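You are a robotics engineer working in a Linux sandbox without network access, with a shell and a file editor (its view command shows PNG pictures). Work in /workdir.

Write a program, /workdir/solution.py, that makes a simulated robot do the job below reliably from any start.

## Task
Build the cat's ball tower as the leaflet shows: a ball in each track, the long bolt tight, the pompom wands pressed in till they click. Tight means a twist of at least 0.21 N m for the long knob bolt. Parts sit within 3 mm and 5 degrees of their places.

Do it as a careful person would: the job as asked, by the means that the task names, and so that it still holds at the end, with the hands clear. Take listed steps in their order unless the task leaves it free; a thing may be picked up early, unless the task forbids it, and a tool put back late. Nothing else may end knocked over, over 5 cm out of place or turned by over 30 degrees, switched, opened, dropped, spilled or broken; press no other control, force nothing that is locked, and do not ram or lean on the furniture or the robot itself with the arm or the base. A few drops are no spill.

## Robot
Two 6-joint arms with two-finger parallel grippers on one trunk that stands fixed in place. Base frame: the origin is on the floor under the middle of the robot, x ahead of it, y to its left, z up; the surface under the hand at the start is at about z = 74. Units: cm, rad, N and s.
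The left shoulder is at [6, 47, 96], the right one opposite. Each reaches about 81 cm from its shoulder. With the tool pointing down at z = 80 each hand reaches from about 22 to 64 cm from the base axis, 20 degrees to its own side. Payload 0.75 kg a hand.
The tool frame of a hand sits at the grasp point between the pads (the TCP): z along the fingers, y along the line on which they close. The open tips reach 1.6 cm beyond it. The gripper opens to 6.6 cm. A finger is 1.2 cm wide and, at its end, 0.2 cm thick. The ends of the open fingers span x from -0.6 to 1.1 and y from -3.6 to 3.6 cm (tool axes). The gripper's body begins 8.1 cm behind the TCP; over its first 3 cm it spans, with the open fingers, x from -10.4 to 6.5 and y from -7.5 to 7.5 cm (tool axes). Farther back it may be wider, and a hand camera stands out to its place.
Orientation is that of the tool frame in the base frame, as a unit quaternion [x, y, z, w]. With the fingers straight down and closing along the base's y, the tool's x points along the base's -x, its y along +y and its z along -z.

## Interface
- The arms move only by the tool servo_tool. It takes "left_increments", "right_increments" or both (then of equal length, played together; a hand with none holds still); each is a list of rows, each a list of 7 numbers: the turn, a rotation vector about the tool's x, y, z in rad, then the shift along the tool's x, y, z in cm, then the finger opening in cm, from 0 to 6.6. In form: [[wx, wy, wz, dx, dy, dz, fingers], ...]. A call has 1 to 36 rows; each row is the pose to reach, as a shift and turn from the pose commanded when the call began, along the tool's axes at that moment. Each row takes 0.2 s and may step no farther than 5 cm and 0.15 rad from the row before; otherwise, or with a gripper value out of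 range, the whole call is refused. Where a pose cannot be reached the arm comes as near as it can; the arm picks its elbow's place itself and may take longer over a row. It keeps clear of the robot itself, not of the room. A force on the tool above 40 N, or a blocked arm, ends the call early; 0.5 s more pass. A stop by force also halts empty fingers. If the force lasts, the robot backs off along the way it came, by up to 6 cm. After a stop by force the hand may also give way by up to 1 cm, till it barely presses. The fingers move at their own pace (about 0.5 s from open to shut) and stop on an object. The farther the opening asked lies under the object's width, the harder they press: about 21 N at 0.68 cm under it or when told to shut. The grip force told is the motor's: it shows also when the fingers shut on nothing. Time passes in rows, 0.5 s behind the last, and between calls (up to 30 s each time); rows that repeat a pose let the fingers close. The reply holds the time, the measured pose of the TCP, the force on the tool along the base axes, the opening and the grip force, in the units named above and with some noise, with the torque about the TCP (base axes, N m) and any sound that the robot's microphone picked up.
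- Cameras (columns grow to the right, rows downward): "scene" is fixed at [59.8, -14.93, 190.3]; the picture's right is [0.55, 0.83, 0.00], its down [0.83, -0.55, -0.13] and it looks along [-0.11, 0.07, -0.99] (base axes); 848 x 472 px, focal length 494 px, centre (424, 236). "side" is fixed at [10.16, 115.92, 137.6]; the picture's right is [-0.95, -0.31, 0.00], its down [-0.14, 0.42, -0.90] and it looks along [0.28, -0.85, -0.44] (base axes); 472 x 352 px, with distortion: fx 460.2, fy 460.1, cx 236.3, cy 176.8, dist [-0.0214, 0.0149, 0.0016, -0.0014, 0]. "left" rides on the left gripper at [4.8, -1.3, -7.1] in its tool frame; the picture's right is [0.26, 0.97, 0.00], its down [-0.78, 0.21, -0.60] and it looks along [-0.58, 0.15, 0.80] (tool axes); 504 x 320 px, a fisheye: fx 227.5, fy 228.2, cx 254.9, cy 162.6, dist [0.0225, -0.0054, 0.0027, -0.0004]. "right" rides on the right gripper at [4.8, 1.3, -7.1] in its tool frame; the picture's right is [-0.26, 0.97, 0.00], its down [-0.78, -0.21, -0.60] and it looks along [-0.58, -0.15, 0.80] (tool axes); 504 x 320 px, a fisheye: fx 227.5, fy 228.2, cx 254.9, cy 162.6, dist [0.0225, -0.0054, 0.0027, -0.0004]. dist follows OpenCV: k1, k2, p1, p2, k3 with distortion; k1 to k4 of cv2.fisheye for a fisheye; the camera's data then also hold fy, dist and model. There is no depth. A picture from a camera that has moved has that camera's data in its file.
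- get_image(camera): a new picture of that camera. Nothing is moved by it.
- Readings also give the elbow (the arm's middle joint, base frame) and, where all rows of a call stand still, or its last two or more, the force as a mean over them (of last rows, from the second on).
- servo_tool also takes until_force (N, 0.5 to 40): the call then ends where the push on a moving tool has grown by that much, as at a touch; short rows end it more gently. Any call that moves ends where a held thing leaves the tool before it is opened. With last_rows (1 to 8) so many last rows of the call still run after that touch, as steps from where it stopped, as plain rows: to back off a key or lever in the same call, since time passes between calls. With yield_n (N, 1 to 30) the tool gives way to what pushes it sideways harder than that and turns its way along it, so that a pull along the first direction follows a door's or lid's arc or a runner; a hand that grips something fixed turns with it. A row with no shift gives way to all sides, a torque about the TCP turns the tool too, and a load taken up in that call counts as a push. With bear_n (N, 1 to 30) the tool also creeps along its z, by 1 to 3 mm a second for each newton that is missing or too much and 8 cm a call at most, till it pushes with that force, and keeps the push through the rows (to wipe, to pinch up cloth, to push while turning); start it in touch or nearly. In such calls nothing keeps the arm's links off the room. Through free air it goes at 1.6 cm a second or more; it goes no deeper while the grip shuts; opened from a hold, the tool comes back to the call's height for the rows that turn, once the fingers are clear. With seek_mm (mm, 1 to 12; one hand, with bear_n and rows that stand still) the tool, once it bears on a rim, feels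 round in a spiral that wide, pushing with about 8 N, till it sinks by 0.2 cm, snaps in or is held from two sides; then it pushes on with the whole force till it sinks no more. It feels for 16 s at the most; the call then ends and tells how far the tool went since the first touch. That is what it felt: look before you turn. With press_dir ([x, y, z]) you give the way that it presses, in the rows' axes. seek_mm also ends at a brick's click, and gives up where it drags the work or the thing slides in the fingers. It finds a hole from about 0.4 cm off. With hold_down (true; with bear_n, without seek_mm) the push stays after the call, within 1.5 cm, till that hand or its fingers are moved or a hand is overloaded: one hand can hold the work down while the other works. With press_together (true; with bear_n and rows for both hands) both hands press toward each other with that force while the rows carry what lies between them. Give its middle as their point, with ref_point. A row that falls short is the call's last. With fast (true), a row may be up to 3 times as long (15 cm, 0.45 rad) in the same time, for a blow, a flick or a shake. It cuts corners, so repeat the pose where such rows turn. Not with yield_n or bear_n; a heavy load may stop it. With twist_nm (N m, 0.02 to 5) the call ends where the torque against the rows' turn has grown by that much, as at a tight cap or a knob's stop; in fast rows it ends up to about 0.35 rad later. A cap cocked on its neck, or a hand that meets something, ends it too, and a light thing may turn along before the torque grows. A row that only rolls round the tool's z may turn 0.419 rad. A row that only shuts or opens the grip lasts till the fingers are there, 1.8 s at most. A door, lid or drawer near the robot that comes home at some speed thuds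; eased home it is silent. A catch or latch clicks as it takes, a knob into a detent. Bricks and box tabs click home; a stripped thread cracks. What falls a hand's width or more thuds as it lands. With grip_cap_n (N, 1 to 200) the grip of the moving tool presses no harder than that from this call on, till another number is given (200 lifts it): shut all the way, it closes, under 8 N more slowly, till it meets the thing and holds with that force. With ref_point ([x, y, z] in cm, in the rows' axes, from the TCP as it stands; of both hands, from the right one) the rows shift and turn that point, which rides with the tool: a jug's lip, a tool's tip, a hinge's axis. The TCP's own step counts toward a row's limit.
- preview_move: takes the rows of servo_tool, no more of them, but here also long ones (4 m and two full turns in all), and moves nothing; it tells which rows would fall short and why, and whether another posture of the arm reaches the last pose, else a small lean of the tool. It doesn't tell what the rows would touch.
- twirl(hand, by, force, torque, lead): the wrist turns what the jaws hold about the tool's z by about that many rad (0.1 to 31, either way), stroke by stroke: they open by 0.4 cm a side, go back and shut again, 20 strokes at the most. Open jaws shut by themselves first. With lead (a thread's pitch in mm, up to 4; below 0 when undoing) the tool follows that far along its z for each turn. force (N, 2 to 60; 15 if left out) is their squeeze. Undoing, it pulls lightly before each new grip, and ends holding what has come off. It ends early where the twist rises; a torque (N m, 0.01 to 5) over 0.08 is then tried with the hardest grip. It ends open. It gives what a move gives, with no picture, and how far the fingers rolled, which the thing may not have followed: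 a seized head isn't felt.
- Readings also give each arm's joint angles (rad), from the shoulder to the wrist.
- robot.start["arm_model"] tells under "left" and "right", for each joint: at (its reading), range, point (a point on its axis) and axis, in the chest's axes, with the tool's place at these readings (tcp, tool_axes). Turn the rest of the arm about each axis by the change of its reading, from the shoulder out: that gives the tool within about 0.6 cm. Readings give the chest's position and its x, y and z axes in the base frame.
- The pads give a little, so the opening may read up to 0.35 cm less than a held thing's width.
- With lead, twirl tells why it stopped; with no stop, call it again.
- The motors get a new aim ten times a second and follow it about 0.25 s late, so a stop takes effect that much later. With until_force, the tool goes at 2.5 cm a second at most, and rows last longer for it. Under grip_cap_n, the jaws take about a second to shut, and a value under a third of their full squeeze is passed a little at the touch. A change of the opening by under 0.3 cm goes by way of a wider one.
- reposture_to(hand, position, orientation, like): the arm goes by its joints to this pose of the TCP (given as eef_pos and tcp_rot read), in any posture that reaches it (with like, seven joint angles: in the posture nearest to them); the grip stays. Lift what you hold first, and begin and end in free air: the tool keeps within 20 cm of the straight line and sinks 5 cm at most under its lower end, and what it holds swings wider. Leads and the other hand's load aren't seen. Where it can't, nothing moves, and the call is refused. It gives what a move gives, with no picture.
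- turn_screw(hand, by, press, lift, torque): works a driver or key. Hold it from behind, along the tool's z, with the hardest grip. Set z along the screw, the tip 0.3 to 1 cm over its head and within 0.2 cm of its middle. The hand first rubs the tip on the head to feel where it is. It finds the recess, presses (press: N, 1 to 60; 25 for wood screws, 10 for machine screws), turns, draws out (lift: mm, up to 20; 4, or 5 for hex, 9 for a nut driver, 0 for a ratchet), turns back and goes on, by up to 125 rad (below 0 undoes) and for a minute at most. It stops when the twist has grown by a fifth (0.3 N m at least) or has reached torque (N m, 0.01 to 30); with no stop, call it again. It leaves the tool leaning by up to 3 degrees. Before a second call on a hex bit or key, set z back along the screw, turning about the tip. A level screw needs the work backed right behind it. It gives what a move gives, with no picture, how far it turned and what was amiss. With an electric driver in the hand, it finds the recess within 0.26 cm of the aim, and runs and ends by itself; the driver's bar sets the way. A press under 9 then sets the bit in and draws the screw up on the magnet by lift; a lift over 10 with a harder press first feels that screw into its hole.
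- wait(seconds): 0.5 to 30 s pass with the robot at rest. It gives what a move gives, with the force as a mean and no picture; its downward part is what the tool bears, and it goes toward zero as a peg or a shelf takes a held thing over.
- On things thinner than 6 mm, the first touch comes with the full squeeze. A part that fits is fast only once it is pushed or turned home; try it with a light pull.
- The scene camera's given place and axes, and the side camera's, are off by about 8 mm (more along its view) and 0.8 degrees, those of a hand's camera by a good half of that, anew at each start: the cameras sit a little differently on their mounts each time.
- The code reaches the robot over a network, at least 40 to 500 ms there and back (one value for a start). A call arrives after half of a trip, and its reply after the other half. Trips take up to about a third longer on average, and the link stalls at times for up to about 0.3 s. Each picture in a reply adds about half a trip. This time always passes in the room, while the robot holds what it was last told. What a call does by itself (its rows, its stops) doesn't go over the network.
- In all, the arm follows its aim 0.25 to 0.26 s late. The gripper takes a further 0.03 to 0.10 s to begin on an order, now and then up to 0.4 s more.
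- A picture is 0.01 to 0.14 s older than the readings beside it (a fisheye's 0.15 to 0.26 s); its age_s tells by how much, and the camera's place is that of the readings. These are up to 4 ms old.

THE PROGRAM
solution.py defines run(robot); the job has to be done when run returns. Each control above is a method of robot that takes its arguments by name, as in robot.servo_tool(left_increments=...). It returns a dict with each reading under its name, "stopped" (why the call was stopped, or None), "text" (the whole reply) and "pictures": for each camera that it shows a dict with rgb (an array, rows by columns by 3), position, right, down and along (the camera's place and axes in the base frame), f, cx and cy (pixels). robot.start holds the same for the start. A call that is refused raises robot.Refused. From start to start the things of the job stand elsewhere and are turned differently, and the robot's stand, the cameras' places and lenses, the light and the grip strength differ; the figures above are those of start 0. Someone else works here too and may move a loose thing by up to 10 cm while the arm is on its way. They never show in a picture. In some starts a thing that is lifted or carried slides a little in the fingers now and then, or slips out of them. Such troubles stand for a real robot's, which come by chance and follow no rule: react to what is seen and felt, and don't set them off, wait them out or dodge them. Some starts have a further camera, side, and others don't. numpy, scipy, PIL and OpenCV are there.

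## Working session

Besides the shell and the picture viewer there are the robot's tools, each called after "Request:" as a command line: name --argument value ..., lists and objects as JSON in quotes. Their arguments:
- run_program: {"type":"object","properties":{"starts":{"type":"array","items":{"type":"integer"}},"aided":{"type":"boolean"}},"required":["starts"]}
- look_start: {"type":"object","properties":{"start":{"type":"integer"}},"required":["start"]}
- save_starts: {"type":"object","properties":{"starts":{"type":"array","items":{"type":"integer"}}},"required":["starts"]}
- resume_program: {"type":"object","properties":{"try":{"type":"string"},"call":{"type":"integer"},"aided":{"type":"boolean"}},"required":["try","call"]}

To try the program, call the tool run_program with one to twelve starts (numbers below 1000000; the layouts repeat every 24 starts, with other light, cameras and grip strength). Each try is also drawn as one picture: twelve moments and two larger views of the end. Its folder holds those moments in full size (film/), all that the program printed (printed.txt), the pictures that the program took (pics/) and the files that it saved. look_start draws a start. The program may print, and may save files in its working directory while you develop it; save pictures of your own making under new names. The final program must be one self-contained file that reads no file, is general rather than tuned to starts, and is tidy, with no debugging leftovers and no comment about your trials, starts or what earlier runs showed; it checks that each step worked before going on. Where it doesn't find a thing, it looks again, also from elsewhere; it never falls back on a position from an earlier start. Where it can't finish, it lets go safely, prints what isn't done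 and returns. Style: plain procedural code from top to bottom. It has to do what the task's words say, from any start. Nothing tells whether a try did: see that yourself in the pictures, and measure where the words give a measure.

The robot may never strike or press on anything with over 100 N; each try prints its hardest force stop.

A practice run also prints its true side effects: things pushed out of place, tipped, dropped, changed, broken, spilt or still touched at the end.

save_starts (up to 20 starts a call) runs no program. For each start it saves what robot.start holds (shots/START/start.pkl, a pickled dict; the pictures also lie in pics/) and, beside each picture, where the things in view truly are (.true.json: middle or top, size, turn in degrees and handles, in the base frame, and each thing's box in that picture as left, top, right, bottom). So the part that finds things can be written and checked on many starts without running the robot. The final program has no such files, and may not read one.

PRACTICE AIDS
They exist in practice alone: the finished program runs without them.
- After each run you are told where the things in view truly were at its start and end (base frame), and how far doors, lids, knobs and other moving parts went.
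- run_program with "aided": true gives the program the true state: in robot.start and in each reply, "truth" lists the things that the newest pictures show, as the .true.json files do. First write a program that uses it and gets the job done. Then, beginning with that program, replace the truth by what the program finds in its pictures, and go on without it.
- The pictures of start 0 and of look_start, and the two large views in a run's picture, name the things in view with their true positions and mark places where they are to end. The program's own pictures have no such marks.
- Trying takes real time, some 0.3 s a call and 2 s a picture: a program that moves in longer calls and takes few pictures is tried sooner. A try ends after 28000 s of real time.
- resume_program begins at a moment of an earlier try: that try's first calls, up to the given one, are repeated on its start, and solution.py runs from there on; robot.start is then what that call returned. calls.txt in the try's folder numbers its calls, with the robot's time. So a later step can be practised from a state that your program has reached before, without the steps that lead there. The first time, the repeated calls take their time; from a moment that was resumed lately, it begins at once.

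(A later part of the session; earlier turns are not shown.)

```bash
cd /workdir && cat src/d_find.py src/e_plan.py
```

```text
# ---------------------------------------------------------------- finding things

# What stands out on each thing: its cue, its radius, its place on the thing's axis and how much it has to stand out.
MARKS = {"ball": ("red", BALL, 0, 0.25), "wand": ("pink", POMPOM, POMPOM_HEIGHT, 0.35), "bolt": ("dark", 1.2, 0, 0.25),
         "post": ("white", 1.0, 0, 0.2)}
LYING = {"post": (0.8, 0.0), "wand": (1.25, 4 * DEG), "bolt": (1.5, 4 * DEG)}


def top_view(cam, image, area, z, step):
    """A picture laid out on a level plane, and where each of its pixels lies."""
    x, y = np.meshgrid(np.arange(area[0], area[1], step), np.arange(area[2], area[3], step), indexing="ij")
    points = np.stack([x, y, np.full_like(x, z)], -1)
    return sample(image, project(cam, points)), points


def around(centre, reach):
    return np.array([centre[0] - reach, centre[0] + reach, centre[1] - reach, centre[1] + reach])


def inside(area, point):
    return area[0] <= point[0] <= area[1] and area[2] <= point[1] <= area[3]


def peaks(cam, kind, area, z):
    """The places at this height where a patch of the size of a thing's mark stands out, the clearest first."""
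    name, radius, _, least = MARKS[kind]
    padded = area + 2 * radius * np.array([-1, 1, -1, 1])
    view, points = top_view(cam, np.dstack([cue(cam, name) * cam["free"], cam["free"]]), padded, z, radius / 4)
    near, far = (cv2.GaussianBlur(view, (0, 0), sigma) for sigma in (2.0, 5.0))
    contrast = (near[..., 0] - near[..., 1] * far[..., 0] / (far[..., 1] + 1e-6)) / np.maximum(near[..., 1], 0.8)
    top = (contrast > least) & (contrast == ndimage.maximum_filter(contrast, 7))
    return [point for point in points[top][np.argsort(-contrast[top])] if inside(area, point)]


def resting_poses(cam, kind, pixel, ground):
    """The ways in which a thing may rest with its mark on this pixel: one list standing and one lying."""
    mark = MARKS[kind][2] * UP
    ways = []
    if kind != "bolt":
        ways.append([pose(at_height(cam, pixel, ground - SHAPES[kind][0][1] + mark[2]) - mark)])
    if kind in LYING:
        height, slope = LYING[kind]
        point = at_height(cam, pixel, ground + height)
        turns = [rot_z(heading) @ rot_y(slope - np.pi / 2) for heading in streaks(cam, kind, point)]
        ways.append([pose(point - R @ mark, R) for R in turns])
    return ways


def streaks(cam, kind, point):
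    """The two headings along which a lying thing most likely stretches from its mark."""
    name, width, along = {"post": ("white", 1.3, np.linspace(-1.8, 1.8, 7)), "wand": ("white", 1.3, np.linspace(4.8, 7.4, 7)),
                          "bolt": ("steel", 0.75, np.linspace(2, 17, 31))}[kind]
    headings = np.arange(0, 360, 1.5) * DEG
    line = point + (level(headings) - LYING[kind][1] * UP)[:, None] * along[:, None]
    pixels = project(cam, line + width / 3 * np.arange(-5, 6)[:, None, None, None] * level(headings + np.pi / 2)[:, None])
    values, free = sample(cue(cam, name), pixels), sample(cam["free"], pixels).min(0) > 0.99
    ridge = (np.clip(values[3:8] - np.maximum(values[:5], values[6:]), -0.5, 1.2) * free).mean(2).max(0)
    ridge[ridge < ndimage.maximum_filter1d(ridge, 21, mode="wrap")] = -1
    return headings[np.argsort(-ridge)[:1 if kind == "post" else 2]]


def size_up(cam, kind, pixel, ground):
    """The best resting pose for a thing whose mark shows at this pixel, and how well it fits."""
    def model(eye):
        return outline(kind, eye)

    best = (-1.0, None)
    for poses in resting_poses(cam, kind, pixel, ground):
        for rough in poses:
            tilt = 0.02 if rough[2, 2] < 0.5 else 0.01
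            T, quality = fit(cam, search(cam, rough, model, 0.8, 0.2), model, [2, 2, 0.4, tilt, tilt, 0.2],
                                rough, (4, 2), 0)
            best = max(best, ((quality + match(cam, T, model, np.zeros((1, 3)), 0.3)[0]) / 2, T), key=lambda b: b[0])
    return best


def spot_disc(cam, kind, area, z):
    def rings(eye):
        return outline(kind, eye)

    places = top_view(cam, cam["free"], area, z, 0.9)[1].reshape(-1, 3)
    middle = places.mean(0)
    rough = pose(places[match(cam, pose(middle), lambda eye: rings(eye)[:2], places - middle, 0.8).argmax()])
    T, quality = fit(cam, search(cam, rough, rings, 1.5, 0.3), rings, [3, 3, 0.4, 0.02, 0.02, 0.1], None, (6, 4, 2), 0)
    return [((quality + match(cam, T, rings, np.zeros((1, 3)), 0.3)[0]) / 2, turn_to_holes(cam, T, kind)[0])]


def spot(cam, kind, area, ground=GROUND):
    """All that looks like this kind of thing in a picture: pairs of score and pose, the best first."""
    if kind in DISCS:
        return spot_disc(cam, kind, area, ground - SHAPES[kind][0][1])
    places = peaks(cam, kind, area, ground + (1.5 if kind == "bolt" else MARKS[kind][2] - SHAPES[kind][0][1]))
    seen = [size_up(cam, kind, project(cam, place), ground) for place in places[:25]]
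    found = []
    for score, T in sorted(seen, key=lambda pair: -pair[0]):
        if score > 0.15 and all(length(T[:3, 3] - known[:3, 3]) > 1.6 for _, known in found):
            found.append((score, T))
    return found


def spot_bores(cam, area, z):
    """Dark bores in pale wood, as on top of the tray's holders, taken to lie at this height."""
    view, points = top_view(cam, np.dstack([cam["rgb"], cam["free"]]), area, z, 0.15)
    r, g, b, free = np.moveaxis(view, -1, 0)
    bright = np.log(r + g + b + 25)
    wood = np.where((free > 0.99) & (g > 0.68 * r) & (g < r) & (b > 0.35 * r) & (b < 0.9 * r), bright, 0)
    ring = np.abs(np.hypot(*np.indices((9, 9)) - 4) - 4) < 0.5
    depth = (ndimage.percentile_filter(wood, 15, footprint=ring) - bright) * (free > 0.99)
    top = (depth > 0.15) & (depth == ndimage.maximum_filter(depth, 9))
    return list(zip(points[top], depth[top]))


def spot_leaflet(cam, base):
    """The leaflet's foot: the near side of the large white sheet beyond the base."""
    view, points = top_view(cam, cam["rgb"], around(base + [24, 0, 0], 12) + [0, 0, -20, 20], TABLE, 0.5)
    paper = (view.min(2) > 0.7 * view.max(2)) & (view.min(2) > 70)
    labels, count = ndimage.label(ndimage.binary_opening(ndimage.binary_closing(paper), iterations=2))
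    if not count:
        return None
    sheet = points[np.isin(labels, np.flatnonzero(np.bincount(labels.ravel())[1:] > 80) + 1)]
    return np.array([np.percentile(sheet[:, 0], 2), np.median(sheet[:, 1]), TABLE]) if len(sheet) else None


# ---------------------------------------------------------------- keeping clear of things
# A thing is a dict of kind, pose T and state: loose, held, built, fixed, or doubtful for a holder of unknown height.

WORLD = {"things": [], "shift": np.zeros(3), "failures": [], "free places": [], "brought": False}
DICE = np.random.default_rng(0)
BRUSH = -0.4


def things(state, kind=None):
    return [thing for thing in WORLD["things"] if thing["state"] == state and kind in (None, thing["kind"])]


def solids(kind):
    """A thing as hollow cylinders: inner radius, outer radius, bottom, top."""
    if kind in HUB:
        radius, bottom, top = SHAPES[kind][0]
        return [(-9, HUB[kind], bottom, top), (-9, radius, bottom, -GROOVE), (radius - RIM, radius, bottom, top)]
    return [(-9, *cylinder) for cylinder in SHAPES[kind]]


def distance_to(kind, T, spheres):
    local = apply(inverse(T), spheres[..., :3])
    r, z = np.hypot(local[..., 0], local[..., 1]), local[..., 2]
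    least = np.inf
    for inner, outer, bottom, top in solids(kind):
        across, along = np.maximum(inner - r, r - outer), np.maximum(bottom - z, z - top)
        gap = np.hypot(np.maximum(across, 0), np.maximum(along, 0)) + np.minimum(np.maximum(across, along), 0)
        least = np.minimum(least, (gap - spheres[..., 3]).min(-1))
    return least


def between(a, b):
    """The least gap between each set of spheres in a and the spheres b."""
    gaps = cdist(a[..., :3].reshape(-1, 3), b[:, :3]) - b[:, 3]
    return (gaps.min(1).reshape(a.shape[:-1]) - a[..., 3]).min(-1)


def part_spheres(kind):
    if kind in DISCS:
        radius, bottom, _ = SHAPES[kind][0]
        centres = np.vstack([circle(bottom / 2 * UP, r, int(3 * r), "", 0)[0] for r in (radius - 1, radius - 4.5)])
        return np.c_[centres, np.full(len(centres), 1.1)]
    if kind == "ball":
        return np.array([[0, 0, 0, BALL]])
    return np.array([(0, 0, z, radius) for radius, bottom, top in SHAPES[kind]
                     for z in np.linspace(bottom + radius, top - radius, 2 + int(top - bottom))])


def underside(kind, T):
    """The point under a part's middle, level with its lowest point."""
    spheres = placed(T, part_spheres(kind))
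    return np.array([*spheres[:, :2].mean(0), (spheres[:, 2] - spheres[:, 3]).min()])


def room_for(hand, tools, gap, skip=None, load=None, partner=False):
    """How far the arm stays from the table, the things and the other arm, for each of these tool poses."""
    body = hand_spheres(gap)
    body[:, 3] += 0.7 * (body[:, 3] > 0)
    if load is not None:
        body = np.vstack([body, placed(load["grip"], part_spheres(load["kind"]))])
    spheres = np.concatenate([placed(tools, body), link_spheres(hand, tools)], -2)
    solid = spheres[0, :, 3] > 0
    room = (spheres[..., 2] - spheres[..., 3] - np.where(solid, BOARD, TABLE - 2)).min(-1)
    low, high = spheres[..., :3].min((0, 1)), spheres[..., :3].max((0, 1))
    for thing in WORLD["things"]:
        centre, size = thing["T"][:3, 3], np.abs(SHAPES[thing["kind"]]).max()
        if thing is not skip and thing["state"] != "held" and length(centre - np.clip(centre, low, high)) < size + 7:
            gap = distance_to(thing["kind"], thing["T"], spheres)
            room = np.minimum(room, np.maximum(gap - 0.3, 0.2 + 0.03 * gap) if thing["state"] == "doubtful" else gap)
    far = ARMS[other(hand)]
    others = [placed(far["tool"], PALM), link_spheres(other(hand), far["tool"])]
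    if not partner:
        others.append(placed(far["tool"], hand_spheres(far["gap"])[::4] + [0, 0, 0, 1]))
        if far["load"]:
            others.append(placed(far["tool"] @ far["load"]["grip"], part_spheres(far["load"]["kind"])))
    return np.minimum(room, between(spheres[:, solid | (np.arange(len(solid)) % 4 == 0)], np.vstack(others)) - 1)


def effort(hand, tools, gap, backs=(), rises=(), **options):
    """A cost for each tool pose, with the ways drawn back and raised from it; infinite where the arm cannot go."""
    flat = tools.reshape(-1, 4, 4)
    stations = np.array([flat] + [drawn_back(flat, back) for back in backs] + [pose(rise * UP) @ flat for rise in rises])
    cost = strain(hand, stations).max(0)
    room = np.full(len(flat), 3.0)
    for poses in stations:
        alive = np.isfinite(cost) & (room > BRUSH)
        if alive.any():
            room[alive] = np.minimum(room[alive], room_for(hand, poses[alive], gap, **options))
    cost += np.where(room > BRUSH, 1.2 / np.maximum(room, 0.2) - 0.4 + 30 * np.maximum(0.2 - room, 0), np.inf)
    return (cost + 0.15 * (joints(hand, flat)[:, [3, 5]] ** 2).sum(1)).reshape(tools.shape[:-2])


def route(hand, goal, **options):
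    """A joint path to the goal, over the lowest height that keeps clear."""
    arm = ARMS[hand]
    best = (np.inf, None)
    for height in (0, 84, 89, 94, 100, 106, 112, 119):
        up, down = (joints(hand, line(T, shifted(T, max(height - T[2, 3], 0) * UP), 10)) for T in (arm["tool"], goal))
        path = np.vstack([up, np.linspace(up[-1], down[-1], 30), down[::-1]])
        path = np.clip(ndimage.uniform_filter1d(np.pad(path, ((2, 2), (0, 0)), "edge"), 5, 0, mode="nearest"), LOWEST, HIGHEST)
        tools = np.array([tool_pose(hand, q) for q in path])
        room = room_for(hand, tools, max(arm["gap"], arm["opening"]), load=arm["load"], **options)
        ends = [room[k] + 0.25 * length(tools[:, :3, 3] - tools[k, :3, 3]) - 0.4 for k in (0, -1)]
        lack = (np.minimum(np.min(ends, 0), 3.0) - room).max()
        if lack < best[0] - 0.1:
            best = (lack, path)
        if lack <= 0:
            break
    note("route", hand, height, best[0])  # dev
    return best[1]


def travel(robot, hand, goal, **options):
    follow(robot, hand, paced(hand, route(hand, goal, **options), 3.2 if ARMS[hand]["load"] else 4.4))


def park(robot, hand):
    """Folds the arm back over the robot's own bench; with a part in it the hand stays over the table, beside the tower."""
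    side, shoulder = 1 if hand == "right" else -1, ARMS[hand]["shoulder"]
    goal = pose(shoulder + [3, 23 * side, 10], aim(82 * DEG * side))
    if ARMS[hand]["load"]:
        point = np.array([*WORLD["middle"][:2], 99]) - [7, 30 * side, 0]
        goal = pose(point, aim(bearing(point - shoulder), 15 * DEG))
    if length(ARMS[hand]["tool"][:3, 3] - goal[:3, 3]) > 3:
        travel(robot, hand, goal)


# ---------------------------------------------------------------- ways to hold a part

HEADINGS = np.arange(36) * 10 * DEG
TURNS = np.array([pose(R=rot_z(heading)) for heading in HEADINGS])
FLIP = pose(R=rot_x(np.pi))
HAND_OVER = 5.0
BOLT_RELEASE = 0.6


def styles(kind):
    """Ways to hold a part: upside down or not, the pinched point, the lean in degrees, and a cost to fit it so."""
    if kind in HUB:
        return [(0, (0, side * (SHAPES[kind][0][0] - RIM / 2), -0.85), lean, (lean / 22) ** 2)
                for side in (-1, 1) for lean in (-12, 0, 12, 22, 32, 40)]
    if kind == "roof":
        return [(0, (0, 0, 0.8), lean, (lean / 30) ** 2) for lean in (0, 10, 20, 28, 35, 42)]
    if kind == "ball":
        return ([(flip, (0, 0, 0), lean, 0) for flip in (0, 1) for lean in (0, 15, 28, 38, 46, 53, 60)]
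                + [(0, (-0.2, 0, 0.25), lean, 4) for lean in (46, 50, 54, 58, 62)])
    if kind == "bolt":
        return [(0, (0, 0, -down), lean, (down / 4) ** 2 + abs(lean - 80) / 40 if down < 7 and lean > 0 else np.inf)
                for down in (3.0, 4.5, 6.0, 8.0, 10.0, 12.0, 14.0) for lean in (55, 68, 80, 92, 104, 116, -70, -90, -110)]
    across = (60, 75, 90, 105, 120, -60, -75, -90, -105, -120)
    if kind == "wand":
        return ([(0, (0, 0, 0.55), lean, ((lean - 33) / 10) ** 2) for lean in (30, 38, 46)]
                + [(0, (0, 0, -0.75), lean, np.inf) for lean in across + (150, -150, 180)])
    return ([(flip, (0, 0, up), lean, ((lean - 32) / 13) ** 2 + 3 * (up - 0.8))
             for flip in (0, 1) for up in (0.8, 1.1) for lean in (12, 23, 31, 38, 45)]
            + [(flip, (0, 0, 1.05), lean, np.inf) for flip in (0, 1) for lean in across])


def grasps(kind):
    """Tool poses in the part's frame, by style and heading."""
    return np.array([(FLIP if flip else np.eye(4)) @ TURNS @ pinching(point, aim(0, lean * DEG))
                     for flip, point, lean, _ in styles(kind)])


def placings(kind, place, grip):
    """All poses in the tower's frame in which a part is in its place."""
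    if kind == "ball":
        turns = np.array([pose(R=aim(heading, lean * DEG) @ grip[:3, :3]) for heading in HEADINGS[::2] for lean in (10, 25, 40)])
        return np.vstack([pose(turn[:3, :3] @ place[:3, 3]) @ turns for turn in TURNS[::3]])
    return place @ (TURNS[::12] if kind in DISCS else TURNS)


def placing_effort(hand, kind, poses, grasp):
    tools = WORLD["tower"] @ poses @ grasp
    if kind == "bolt":
        lowest = BOLT_RELEASE - apply(grasp, PINCH)[2]
        return effort(hand, pose(lowest * UP) @ tools, 1.5, backs=(3,), rises=np.linspace(0, 21.5 - lowest, 5)[1:])
    cost = effort(hand, tools, WIDTHS[kind] + 0.9, backs=(3,), rises=(5,))
    return cost + 8 * (1 + tools[..., 2, 2]) if kind == "ball" else cost


def fitting_costs(kind, place):
    """For each hand and grasp, the cost of fitting the part with it."""
    table, costs = grasps(kind), {}
    for hand in HANDS:
        costs[hand], known = np.full(table.shape[:2], np.inf), {}
        for k, (_, point, lean, cost) in enumerate(styles(kind)):
            if kind in DISCS:
                costs[hand][k] = cost + np.tile(placing_effort(hand, kind, place, table[k]).reshape(3, 12).min(0), 3)
            elif np.isfinite(cost):
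                key, grasp = kind == "ball" or (point, lean), pinching(point, aim(0, lean * DEG))
                if key not in known:
                    known[key] = placing_effort(hand, kind, placings(kind, place, inverse(grasp)), grasp).min()
                costs[hand][k] = cost + known[key]
    return costs


def cost_to_go(costs, hand):
    return np.minimum(costs[hand], min(HAND_OVER + costs[other(hand)].min(), 2 * HAND_OVER + costs[hand].min()))


def best_grasp(hand, thing, costs, chance, near=None):
    """The cheapest way for this hand to take a loose thing: its cost and the tool's pose in the thing's frame."""
    kind = thing["kind"]
    table = grasps(kind)
    tools = thing["T"] @ table
    dig = underside(kind, thing["T"])[2] - placed(tools, hand_spheres(WIDTHS[kind] + 0.8))[..., 2].min(-1)
    usable = (tools[..., 2, 2] < -0.45) & (np.abs(tools[..., 2, 1]) < 0.66) & (dig < 0.3)
    cost = np.full(usable.shape, np.inf)
    if usable.any():
        cost[usable] = effort(hand, tools[usable], WIDTHS[kind] + 1.0, backs=(2, 5, 9), rises=(5,), skip=thing)
    cost += cost_to_go(costs, hand) + 5 * (1 + tools[..., 2, 2]) + 4 * np.abs(tools[..., 2, 1]) + 6 * np.maximum(dig, 0)
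    cost += chance * DICE.random(cost.shape)
    if near is not None:
        cost += np.minimum(3 * np.abs(tools - near)[..., :3, :3].max((-1, -2)), 1)
    best = np.unravel_index(cost.argmin(), cost.shape)
    return cost[best], table[best]


def plan_meeting(giver, costs):
    """Where one hand holds a part out over the table, and the grasp with which the other takes it; or None."""
    taker, thing = other(giver), ARMS[giver]["load"]
    kind, grip = thing["kind"], thing["grip"]
    table, cost = grasps(kind).reshape(-1, 4, 4), cost_to_go(costs, taker).ravel()
    holder = placed(inverse(grip), hand_spheres(ARMS[giver]["gap"]))
    apart = np.min([between(placed(table, hand_spheres(WIDTHS[kind] + wider)), holder) for wider in (0, 2)], 0)
    cost = np.where(apart > 0.3, cost + 2.5 / np.clip(apart, 0.3, 3), np.inf)
    keep = np.isfinite(cost) & (cost < cost.min() + 4)
    table, cost = table[keep], cost[keep]

    count, tower = 1500, WORLD["tower"][:3, 3]
    near = tower[0] - (8 if kind in DISCS else 15)
    points = DICE.uniform([near, max(tower[1] + 14, -12), 83], [near + 14, 24, 99], (count, 3))
    if kind in DISCS:
        parts = np.array([pose(point, rot_z(DICE.uniform(0, 2 * np.pi))) for point in points])
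    else:
        turns = DICE.uniform([-50, 20, -170], [50, 115, 170], (count, 3)) * DEG
        parts = np.array([pinching(point, aim(bearing(point - ARMS[giver]["shoulder"]) + a, b) @ rot_z(c)) @ grip
                          for point, (a, b, c) in zip(points, turns)])
    giving = effort(giver, parts @ inverse(grip), WIDTHS[kind] + 1.5, backs=(5,), load=thing, partner=True)
    giving += 0.12 * (points[:, 2] - 83)
    chosen = np.argsort(giving)[:300]
    tools = parts[chosen, None] @ table
    total = giving[chosen, None] + cost
    rough = total + strain(taker, tools) + 0.15 * (joints(taker, tools)[..., [3, 5]] ** 2).sum(-1)
    rows, columns = np.unravel_index(np.argsort(rough, None)[:500], rough.shape)
    if not len(rows):
        return None
    total = total[rows, columns] + effort(taker, tools[rows, columns], WIDTHS[kind] + 2.5, backs=(7,), partner=True)
    if not np.isfinite(total.min()):
        return None
    best = total.argmin()
    note("meeting", total[best], parts[chosen[rows[best]]][:3, 3])  # dev
    return parts[chosen[rows[best]]] @ inverse(grip), table[columns[best]]
```

```bash
cd /workdir && cat src/f_map.py src/g_hand.py
```

```text
# ---------------------------------------------------------------- the map of the table

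CONVINCING = {"base": 0.5, "wide": 0.45, "narrow": 0.6, "roof": 0.6, "ball": 0.68, "wand": 0.68, "bolt": 0.55, "post": 0.72}


def part_model(kind):
    return lambda eye: outline(kind, eye, range(3))


def tower_outline(eye):
    """The edges in sight of all that is built, in the base's frame."""
    built = [thing for thing in things("built") if thing["kind"] != "ball"]
    discs = [thing for thing in built if thing["kind"] in DISCS]
    edges = []
    for thing in built:
        kind, place = thing["kind"], thing["place"]
        if kind == "bolt" or kind == "post" and place[2, 3] < discs[-1]["place"][2, 3]:
            continue
        own = outline(kind, apply(inverse(place), eye), range(3))
        for points, tangents, outward, name, reach in own[:1] if kind in DISCS and thing is not discs[-1] else own:
            edge = apply(place, points), tangents @ place[:3, :3].T, outward @ place[:3, :3].T, name, reach
            edges.append((edge, thing))
    points = np.vstack([edge[0] for edge, _ in edges])
    hidden = np.zeros(len(points), bool)
    for thing in built:
        foreign = np.concatenate([np.full(len(edge[0]), owner is not thing) for edge, owner in edges])
        inward = inverse(thing["place"])
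        for radius, bottom, top in SHAPES[thing["kind"]]:
            hidden |= foreign & pierces(apply(inward, eye), apply(inward, points), (radius + 0.08, bottom, top), 1.0)
    parts = np.split(hidden, np.cumsum([len(edge[0]) for edge, _ in edges])[:-1])
    return [only(edge, ~part) for (edge, _), part in zip(edges, parts)]


def move_tower(T):
    WORLD["tower"] = pose([*T[:2, 3], TABLE - SHAPES["base"][0][1]], rot_z(bearing(T[:3, 0])))
    for thing in things("built"):
        thing["T"] = WORLD["tower"] @ thing["place"]


def add_to_tower(kind, place):
    WORLD["things"].append({"kind": kind, "state": "built", "place": place, "T": WORLD["tower"] @ place})


def shift_map(shift):
    """A close look corrects the whole map, and in part the scene camera's place."""
    shift = np.array([*shift[:2], 0.0])
    WORLD["shift"] = np.clip(WORLD["shift"] + 0.5 * shift, -3.5, 3.5)
    WORLD["tower"] = shifted(WORLD["tower"], shift)
    for thing in WORLD["things"]:
        thing["T"] = shifted(thing["T"], shift)


def turn_tower(cam, T):
    """Turns the tower's pose about its axis onto the holes and pegs in the picture."""
    def model(eye):
        return [edge for edge in tower_outline(eye) if edge[3] in ("dark", "white", "pink")]

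    turns = [T @ pose(R=rot_z(angle * DEG)) for angle in range(-60, 61, 4)]
    scores = np.ravel([match(cam, turned, model, np.zeros((1, 3)), 0.25) + np.zeros(1) for turned in turns])
    return turns[scores.argmax()] if scores.max() > scores[15] + 0.15 else T


def see_tower(hand, cam, before=(), still=False):
    """Finds the tower in a hand's picture, near where that hand saw it last, and sets the hand level by it.

    Before it stand parts (kind, pose, margin in pixels). For a hand that has kept still, the tower can only have slid.
    """
    arm, view = ARMS[hand], dict(cam, free=cam["free"].copy())
    for part in before:
        cover_part(view, *part)
    guess = arm["tower"]
    spread = [0.3, 0.3, 0.002, 1e-4, 1e-4, DEG] if still else [2, 2, 2, DEG, DEG, 4 * DEG]
    T, quality = fit(view, guess, tower_outline, spread)
    if quality < 0.7:
        rough = search(view, guess, tower_outline, 3.5, 0.5, (0.0,) if still else (-0.8, 0.0, 0.8))
        T, quality = best_of((T, quality), fit(view, rough, tower_outline, spread, reaches=(14, 10, 6, 4, 2)))
    if not still:
        T, quality = best_of((T, quality), fit(view, turn_tower(view, T), tower_outline, spread, reaches=(5, 3, 2)))
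    keep_fit(cam, "tower", T, quality, guess)  # dev
    if quality < 0.4:
        raise Trouble("the tower is not where it was")
    if not still or length(step_to(guess, T) * [1, 1, 0, 0, 0, 3]) > 0.12:
        arm["tower"] = level_hand(hand, cam, T)


def scene_view(robot, name="scene"):
    cam = camera(robot.get_image(camera=name)["pictures"][name])
    if name == "scene":
        cam["T"] = shifted(cam["T"], WORLD["shift"])
    for hand in HANDS:
        cover_arm(cam, hand, 1.0)
    keep_look(cam, name)  # dev
    return cam


def top_disc():
    return [thing for thing in things("built") if thing["kind"] in DISCS][-1]


def over_tower(cam, point):
    eye = cam["T"][:3, 3]
    return any(pierces(apply(inverse(disc["T"]), eye), apply(inverse(disc["T"]), [point]), SHAPES[disc["kind"]][0])[0]
               for disc in things("built") if disc["kind"] in DISCS)


def has_pompom(cam, T):
    """Tells a wand's foot from a post."""
    return sample(cue(cam, "pink"), project(cam, apply(T, np.outer([-1, 1], POMPOM_HEIGHT * UP)))).max() > 0.7


def loose_in(cam, kind, area):
    """Loose things of a kind in a picture, on the table or left on top of the tower, the likeliest first."""
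    top = top_disc()
    found = [pair for pair in spot(cam, kind, area) if not over_tower(cam, pair[1][:3, 3])]
    if kind != "ball":
        reach = 4 if kind in DISCS else SHAPES[top["kind"]][0][0]
        ground = top["T"][2, 3] + (3.5 if kind in DISCS else -GROOVE / 2)
        found += [pair for pair in spot(cam, kind, around(top["T"][:3, 3], reach), ground) if over_tower(cam, pair[1][:3, 3])]
    found = [{"kind": kind, "state": "loose", "T": T, "score": score - 0.25 * (kind == "post" and has_pompom(cam, T))}
             for score, T in found]
    return sorted(found, key=lambda thing: 0.08 * failures_at(thing) - thing["score"])


def failures_at(thing):
    return sum(kind == thing["kind"] and length((place - thing["T"][:3, 3])[:2]) < 2 for kind, place in WORLD["failures"])


def survey(robot):
    """With both arms out of the way, maps the tower and all loose parts anew."""
    for hand in HANDS:
        park(robot, hand)
    cam = scene_view(robot)
    for span, step in ((2.5, 0.4), (14, 0.7)):
        rough = search(cam, WORLD["tower"], tower_outline, span, step)
        T, quality = fit(cam, rough, tower_outline, [2, 2, 0.3, 0.01, 0.01, 0.1], reaches=(4, 3, 2))
        if quality > 0.6:
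            move_tower(T)
            break
    keep_fit(cam, "tower", T, quality)  # dev
    WORLD["things"] = things("built")
    WORLD["view"] = cam
    middle = WORLD["middle"] + WORLD["shift"]
    WORLD["area"] = area = np.array([middle[0] - 26, middle[0] + 19, middle[1] - 64, middle[1] + 58])
    foot = spot_leaflet(cam, middle)
    if foot is not None:
        WORLD["things"].append({"kind": "leaflet", "state": "fixed", "T": pose(foot, rot_y(-75 * DEG)) @ pose([8, 0, 0])})
    for thing in things("built"):
        if thing["kind"] not in DISCS + ("ball",):
            cover_part(cam, thing["kind"], thing["T"], 1)
    for kind, count in COUNTS.items():
        wanted = count - len(things("built", kind))
        for thing in loose_in(cam, kind, area)[:wanted] if wanted else []:
            if thing["score"] > CONVINCING[kind]:
                WORLD["things"].append(thing)
                keep_fit(cam, kind, thing["T"], thing["score"], quiet=True)  # dev
                if kind not in DISCS:
                    cover_part(cam, kind, thing["T"], 0)
    near = things("loose", "bolt") + things("loose", "wand") + things("loose", "narrow")
    for point, depth in spot_bores(cam, area, BOARD - SHAPES["tube"][0][1]):
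        gaps = [distance_to(thing["kind"], thing["T"], np.array([[*point[:2], BOARD + 1, 0]])) for thing in near]
        if depth > 0.22 and 0.3 < min(gaps, default=0) < 9:
            WORLD["things"].append({"kind": "tube", "state": "doubtful", "T": pose(point)})
    note("survey", {k: [int(100 * t["score"]) for t in things("loose", k)] for k in COUNTS}, len(things("doubtful")))  # dev


def look_down(robot, hand, point, distance, lean=5):
    """A picture of a place from above, or None where this hand cannot take one."""
    toward = bearing(point - ARMS[hand]["shoulder"])
    ways = np.array([(turn, each, more) for turn in (0, -30, 30) for each in (5, 15, 25, 35, 45) for more in (0, 6, 12, 18)])
    tools = np.array([drawn_back(pinching(point, aim(toward + turn * DEG, each * DEG)), distance + more)
                      for turn, each, more in ways])
    cost = effort(hand, tools, 6.6) + ((ways[:, 1] - lean) / 30) ** 2 + ways[:, 2] / 3
    if not np.isfinite(cost.min()):
        return None
    park(robot, other(hand))
    ARMS[hand].update(opening=6.6, tower=WORLD["tower"])
    travel(robot, hand, tools[cost.argmin()])
    return look(robot, hand)


def nearest_hand(point):
    return min(HANDS, key=lambda hand: length(point - ARMS[hand]["shoulder"]))


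def other_views(robot, area):
    """Pictures of the table from elsewhere: the side camera's if there is one, then the hands' all over it."""
    if "side" in robot.start["pictures"]:
        yield scene_view(robot, "side"), area
    for y in np.arange(area[2] + 14, area[3] - 8, 18):
        for x in (area[0] + 9, area[1] - 17):
            point = np.array([x, y, GROUND])
            cam = look_down(robot, nearest_hand(point), point, 20)
            if cam is not None:
                yield cam, np.clip(around(point, 18), area[[0, 0, 2, 2]], area[[1, 1, 3, 3]])


def hunt(robot, kind):
    """Looks from elsewhere for a part that the scene camera does not show clearly."""
    for thing in loose_in(WORLD["view"], kind, WORLD["area"])[:1]:
        if thing["score"] > 0.45 and not failures_at(thing):
            WORLD["things"].append(thing)
            return
    for cam, area in other_views(robot, WORLD["area"]):
        for thing in things("built") + things("loose"):
            if thing["kind"] not in DISCS:
                cover_part(cam, thing["kind"], thing["T"], 8)
        for thing in loose_in(cam, kind, area)[:1]:
            if thing["score"] > CONVINCING[kind] - 0.1 and failures_at(thing) < 2:
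                WORLD["things"].append(thing)
                return
    raise Trouble(f"no {kind} is to be seen")


def find_base(robot):
    """Starts the map with the base, which each hand then measures from close by."""
    for hand in HANDS:
        park(robot, hand)
    area = np.array([25.0, 80.0, -60.0, 50.0])
    score, T = spot(scene_view(robot), "base", area, TABLE)[0]
    views = other_views(robot, area)
    while score < CONVINCING["base"]:
        cam, part = next(views, (None, None))
        if cam is None:
            raise Trouble("no base is to be seen")
        score, T = spot(cam, "base", part, TABLE)[0]
    WORLD.update(things=[], middle=T[:3, 3] - WORLD["shift"])
    move_tower(T)
    add_to_tower("base", np.eye(4))
    survey(robot)
    near = nearest_hand(T[:3, 3])
    for hand in (other(near), near):
        cam = look_down(robot, hand, WORLD["tower"][:3, 3] - 8 * (hand != near) * unit(T[:3, 3] - ARMS[hand]["shoulder"]), 11)
        T, quality = fit_disc(cam, WORLD["tower"], "base", 6) if cam else (None, 0)
        keep_fit(cam, "base", T, quality, WORLD["tower"])  # dev
        if quality < 0.5:
            raise Trouble("the base's holes are not to be seen")
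        T = level_hand(hand, cam, T)
    shift_map(T[:3, 3] - WORLD["tower"][:3, 3])
    move_tower(T)


# ---------------------------------------------------------------- taking parts

def see_part(cam, kind, guess, span, tilt=3 * DEG):
    """A part's pose near a guess, and how well it fits."""
    model = part_model(kind)
    spread = [span] * 3 + [tilt, tilt, max(tilt, 6 * DEG)]
    best = fit(cam, guess, model, spread, reaches=(10, 6, 3, 2))
    if best[1] < 0.8 or span > 0.6:
        rough = search(cam, guess, model, span, max(span / 6, 0.1), np.linspace(-span, span, 7))
        best = best_of(best, fit(cam, rough, model, spread, guess, (10, 6, 3, 2)))
    if kind in LYING:
        rough = best[0] if best[1] > 0.5 else guess
        shifts = grid(0.6, 0.06, np.linspace(-0.6, 0.6, 5)) @ swing(UP, unit((rough - cam["T"])[:3, 3])).T
        rough = shifted(rough, shifts[agreement(cam, rough, model, shifts).argmax()])
        best = best_of(best, fit(cam, rough, model, spread, guess, (4, 3, 2)))
    keep_fit(cam, kind, *best, guess)  # dev
    return best


def locate(cam, thing):
    """Lays the map onto a close picture and finds the thing in it, also where it has been moved or has fallen."""
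    kind, shifts = thing["kind"], grid(3, 0.25)
    near = [each for each in things("loose") + [top_disc()] if length(each["T"][:3, 3] - thing["T"][:3, 3]) < 18]
    votes = sum(match(cam, each["T"], lambda eye: outline(each["kind"], eye), shifts, 0.4) * (1 + (each is thing)) for each in near)
    votes = ndimage.gaussian_filter(votes.reshape(25, 25), 1).ravel() - 0.03 * length(shifts)
    guess = shifted(thing["T"], shifts[votes.argmax()])
    T, quality = fit_disc(cam, guess, kind, 2) if kind in DISCS else see_part(cam, kind, guess, 1.0)
    keep_fit(cam, kind, T, quality, thing["T"])  # dev
    if quality < 0.7 and kind not in DISCS:
        for found in loose_in(cam, kind, around(guess[:3, 3], 8 if kind == "wand" else 3))[:2]:
            T, quality = best_of((T, quality), see_part(cam, kind, found["T"], 1.0, 8 * DEG))
    if quality < 0.55:
        raise Trouble(f"the {kind} is not where it was seen")
    shift_map(T[:3, 3] - thing["T"][:3, 3] if length((T - guess)[:2, 3]) < 1.2 else shifts[votes.argmax()])
    thing["T"] = T


def close_in(robot, hand, kind, T, grasp, backs):
    """Goes in along the fingers onto a grasp, looking at each of these distances. Gives the part's pose."""
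    for back in backs:
        settle(robot, hand, drawn_back(T @ grasp, back), within=0.4, speed=2.0)
        cam = look(robot, hand)
        seen, quality = see_part(cam, kind, T, 0.5, 1.5 * DEG)
        if quality > 0.4:
            T = seen
        elif back:
            raise Trouble(f"the {kind} has gone from under the hand")
    adjust(robot, hand, T @ grasp)
    if length(miss_at(hand, T @ grasp, PINCH)[:3]) > 0.5:
        raise Trouble(f"the fingers do not get to the {kind}")
    return T


def take_hold(robot, hand, kind, T):
    """Shuts the fingers on a part. Gives its pose in the tool's frame."""
    arm = ARMS[hand]
    grip = inverse(arm["tool"]) @ T
    fingers(robot, hand, WIDTHS[kind] + 0.5)
    fingers(robot, hand, 0)
    note("gap", kind, arm["gap"])  # dev
    if not max(WIDTHS[kind] - 0.45, 0.1) < arm["gap"] < WIDTHS[kind] + 0.35:
        fingers(robot, hand, WIDTHS[kind] + 1.5)
        raise Trouble(f"the fingers missed the {kind}")
    return grip @ FLIP if kind == "post" and apply(inverse(grip), PINCH)[2] < 0 else grip


def see_rod(cam, kind, tool, grip):
    """A slim part between the fingers, where it can only have slid and swung."""
    def score(turn):
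        T = tool @ pose(PINCH, rot_y(turn * DEG)) @ pose(-PINCH) @ grip
        scores = agreement(cam, T, model, shifts) - 0.04 * length(shifts) - 0.001 * abs(turn)
        return shifted(T, shifts[scores.argmax()]), scores.max()

    model, shifts = part_model(kind), grid(0.64, 0.08)[:, [0, 2, 1]] @ tool[:3, :3].T
    grip = pose(grip[:3, 3] * [1, 0, 1], swing(grip[:3, 2], unit(grip[:3, 2] * [1, 0, 1])) @ grip[:3, :3])
    axes = np.kron(np.eye(2), tool[:3, :3])
    spread = axes / np.array([0.3, 0.1 if kind == "bolt" else 0.02, 0.3, 1.5 * DEG, 4 * DEG, 1.5 * DEG]) ** 2 @ axes.T
    best = (None, -1)
    for turns in (range(-8, 9, 4), range(-60, 61, 5)):
        if best[1] < 0.65:
            best = best_of(best, fit(cam, best_of(*map(score, turns))[0], model, spread, reaches=(4, 3, 2)))
    keep_fit(cam, kind, *best, tool @ grip)  # dev
    return best


def see_load(cam, hand, span=0.4):
    """Measures anew how a part sits in the fingers."""
    arm, load = ARMS[hand], ARMS[hand]["load"]
    if load["kind"] in LYING:
        T, quality = see_rod(cam, load["kind"], arm["tool"], load["grip"])
    else:
        T, quality = see_part(cam, load["kind"], arm["tool"] @ load["grip"], span)
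        for turn in (0, -12, 12, -25, 25, -40, 40):
            if quality < 0.6:
                guess = arm["tool"] @ pose(PINCH, rot_y(turn * DEG)) @ pose(-PINCH) @ load["grip"]
                T, quality = best_of((T, quality), see_part(cam, load["kind"], guess, 1.0, 8 * DEG))
    if quality > 0.4:
        load["grip"] = inverse(arm["tool"]) @ T
    note("  grip", apply(inverse(load["grip"]), PINCH), load["grip"][:3, 2])  # dev
    return quality


def on_tower(T):
    return length((T - WORLD["tower"])[:2, 3]) < SHAPES["base"][0][0]


def rank(thing, costs):
    """How late a loose thing is best taken, with the hand and grasp; early if the growing tower would get in the way."""
    def cheapest():
        return min((best_grasp(hand, thing, costs, 2 * failures_at(thing)) + (hand,) for hand in HANDS), key=lambda way: way[0])

    cost, grasp, hand = cheapest()
    if np.isfinite(cost) and thing["kind"] in ("post", "ball") and length((thing["T"] - WORLD["tower"])[:2, 3]) < 30:
        WORLD["things"].append({"kind": "tower", "state": "fixed", "T": WORLD["tower"]})
        cost -= 1.5 * np.clip(cheapest()[0] - cost, 0, 25)
        WORLD["things"].pop()
    return cost + 6 * failures_at(thing) - 8 * thing["score"] - 30 * on_tower(thing["T"]), hand, thing, grasp


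def pick_up(robot, kind, costs):
    """Takes the handiest loose part of a kind off the table. Gives the hand."""
    if not things("loose", kind):
        hunt(robot, kind)
    cost, hand, thing, grasp = min((rank(thing, costs) for thing in things("loose", kind)), key=lambda choice: choice[0])
    note("pick", kind, hand, thing["T"][:3, 3], cost + 8 * thing["score"], "lean", np.arccos(-grasp[2, 2]) / DEG, "z", apply(grasp, PINCH)[2], "lying" * int(thing["T"][2, 2] < .5))  # dev
    chance = 2 * failures_at(thing)
    WORLD["failures"].append((kind, thing["T"][:3, 3]))
    if not np.isfinite(cost):
        raise Trouble(f"no hand can get at a {kind}")
    arm = ARMS[hand]
    park(robot, other(hand))
    arm["opening"] = 6.6
    travel(robot, hand, drawn_back(thing["T"] @ grasp, 11 if kind == "wand" else 9))
    locate(look(robot, hand), thing)
    cost, grasp = best_grasp(hand, thing, costs, chance, arm["tool"])
    if not np.isfinite(cost):
        raise Trouble(f"the {hand} hand cannot get at the {kind}")
    tool = thing["T"] @ grasp
    if length(step_to(arm["tool"], drawn_back(tool, 10)) * [1, 1, 1, 15, 15, 15]) > 4:
        travel(robot, hand, drawn_back(tool, 10))
        locate(look(robot, hand), thing)
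    room = room_for(hand, (thing["T"] @ grasp)[None], WIDTHS[kind] + 1.0, skip=thing)[0]
    arm["opening"] = WIDTHS[kind] + 1.0 + float(np.clip(room - 0.3, 0, 1.3))
    T = close_in(robot, hand, kind, thing["T"], grasp, (3,) if kind == "ball" else (3.5, 0))
    thing["grip"] = take_hold(robot, hand, kind, T)
    thing["state"], arm["load"] = "held", thing
    if not on_tower(T):
        WORLD["free places"].append((kind, underside(kind, T)))
    glide(robot, hand, raised(arm["tool"], 5), 1.8)
    if see_load(look(robot, hand), hand, 1.0 if kind in HUB else 0.4) < 0.35 and kind in ("post", "wand"):
        glide(robot, hand, raised(arm["tool"], -5), 1.8, free=False)
        let_go(robot, hand)
        raise Trouble(f"what the hand took does not look like a {kind}")
    WORLD["failures"].pop()
    return hand


def let_go(robot, hand, back=5.0):
    arm = ARMS[hand]
    thing, arm["load"] = arm["load"], None
    fingers(robot, hand, WIDTHS[thing["kind"]] + 0.9)
    glide(robot, hand, drawn_back(arm["tool"], back), 1.8)


def set_down(robot, hand, costs=None):
    """Puts the part where one of its kind, or a disc, has lain; with the costs of fitting it, so that it is easy to take."""
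    arm, load = ARMS[hand], ARMS[hand]["load"]
    kind, grip = load["kind"], load["grip"]
    places = [place for was, place in WORLD["free places"] if was == kind != "bolt" or was in DISCS]
    turns = [pose(R=aim(heading, lean * DEG)) for heading in HEADINGS[::2] for lean in range(-45, 50, 6)]
    tools = np.array([shifted(turn, place - underside(kind, turn @ grip)) for place in places for turn in turns])
    if not len(tools):
        raise Trouble(f"there is no place to put the {kind} down")
    slant = np.arccos(np.clip((tools @ grip)[:, 2, 2], -1, 1))
    unrest = slant if kind in DISCS else np.minimum(slant + (kind == "bolt"), np.abs(slant - np.pi / 2)) * (kind != "ball")
    cost = effort(hand, pose(2 * UP) @ tools, arm["gap"] + 1, rises=(4,), load=load) + 25 * unrest
    if costs and kind in LYING:
        likely = np.argsort(cost)[:30]
        for k in likely:
            cost[k] += min(min(best_grasp(each, dict(load, T=tools[k] @ grip), costs, 0)[0] for each in HANDS), 50) - 50
    if not np.isfinite(cost.min()):
        raise Trouble(f"the {hand} hand reaches no place to put the {kind} down")
    note("set down", kind, cost.min())  # dev
    travel(robot, hand, raised(tools[cost.argmin()], 4))
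    glide(robot, hand, tools[cost.argmin()], 1.2, free=False)
    let_go(robot, hand)


def hand_over(robot, giver, tool, grasp):
    """Passes a part to the other hand, and gives that hand."""
    taker, thing = other(giver), ARMS[giver]["load"]
    kind = thing["kind"]
    travel(robot, giver, tool)
    see_load(look(robot, giver), giver)
    T = ARMS[giver]["tool"] @ thing["grip"]
    ARMS[taker]["opening"] = min(WIDTHS[kind] + 2.8, 6.6)
    travel(robot, taker, drawn_back(T @ grasp, 6))
    T, quality = see_part(look(robot, taker), kind, T, 2.4, 4 * DEG)
    if quality < 0.35:
        raise Trouble(f"the {taker} hand does not see the {kind} held out to it")
    T = close_in(robot, taker, kind, T, grasp, (2.5, 0))
    thing["grip"] = take_hold(robot, taker, kind, T)
    ARMS[taker]["load"] = thing
    let_go(robot, giver)
    see_load(look(robot, taker), taker, 1.0 if kind in HUB else 0.4)
    return taker


def best_placing(hand, poses):
    """Of these poses in the tower's frame, the one that suits the part as it is held; None if none does."""
    load = ARMS[hand]["load"]
    cost = placing_effort(hand, load["kind"], poses, inverse(load["grip"]))
    note("placing", cost.min())  # dev
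    return poses[cost.argmin()] if np.isfinite(cost.min()) else None


def fetch(robot, kind, place):
    """Gets a part into a hand that can fit it. Gives the hand and the part's pose to be in the tower's frame."""
    costs = fitting_costs(kind, place)
    hand = next((hand for hand in HANDS if ARMS[hand]["load"]), None) or pick_up(robot, kind, costs)
    for _ in range(4):
        grip = ARMS[hand]["load"]["grip"]
        if kind not in ("post", "wand") or (grip[2, 2] < -0.55 and grip[0, 2] < 0.1):
            park(robot, other(hand))
            goal = best_placing(hand, placings(kind, place, grip))
            if goal is not None:
                return hand, goal
        meeting = None if kind == "bolt" and np.isfinite(costs[hand].min()) else plan_meeting(hand, costs)
        if meeting is None:
            break
        hand = hand_over(robot, hand, *meeting)
    set_down(robot, hand, costs)
    raise Trouble(f"the {kind} does not come to sit well in a hand")
```

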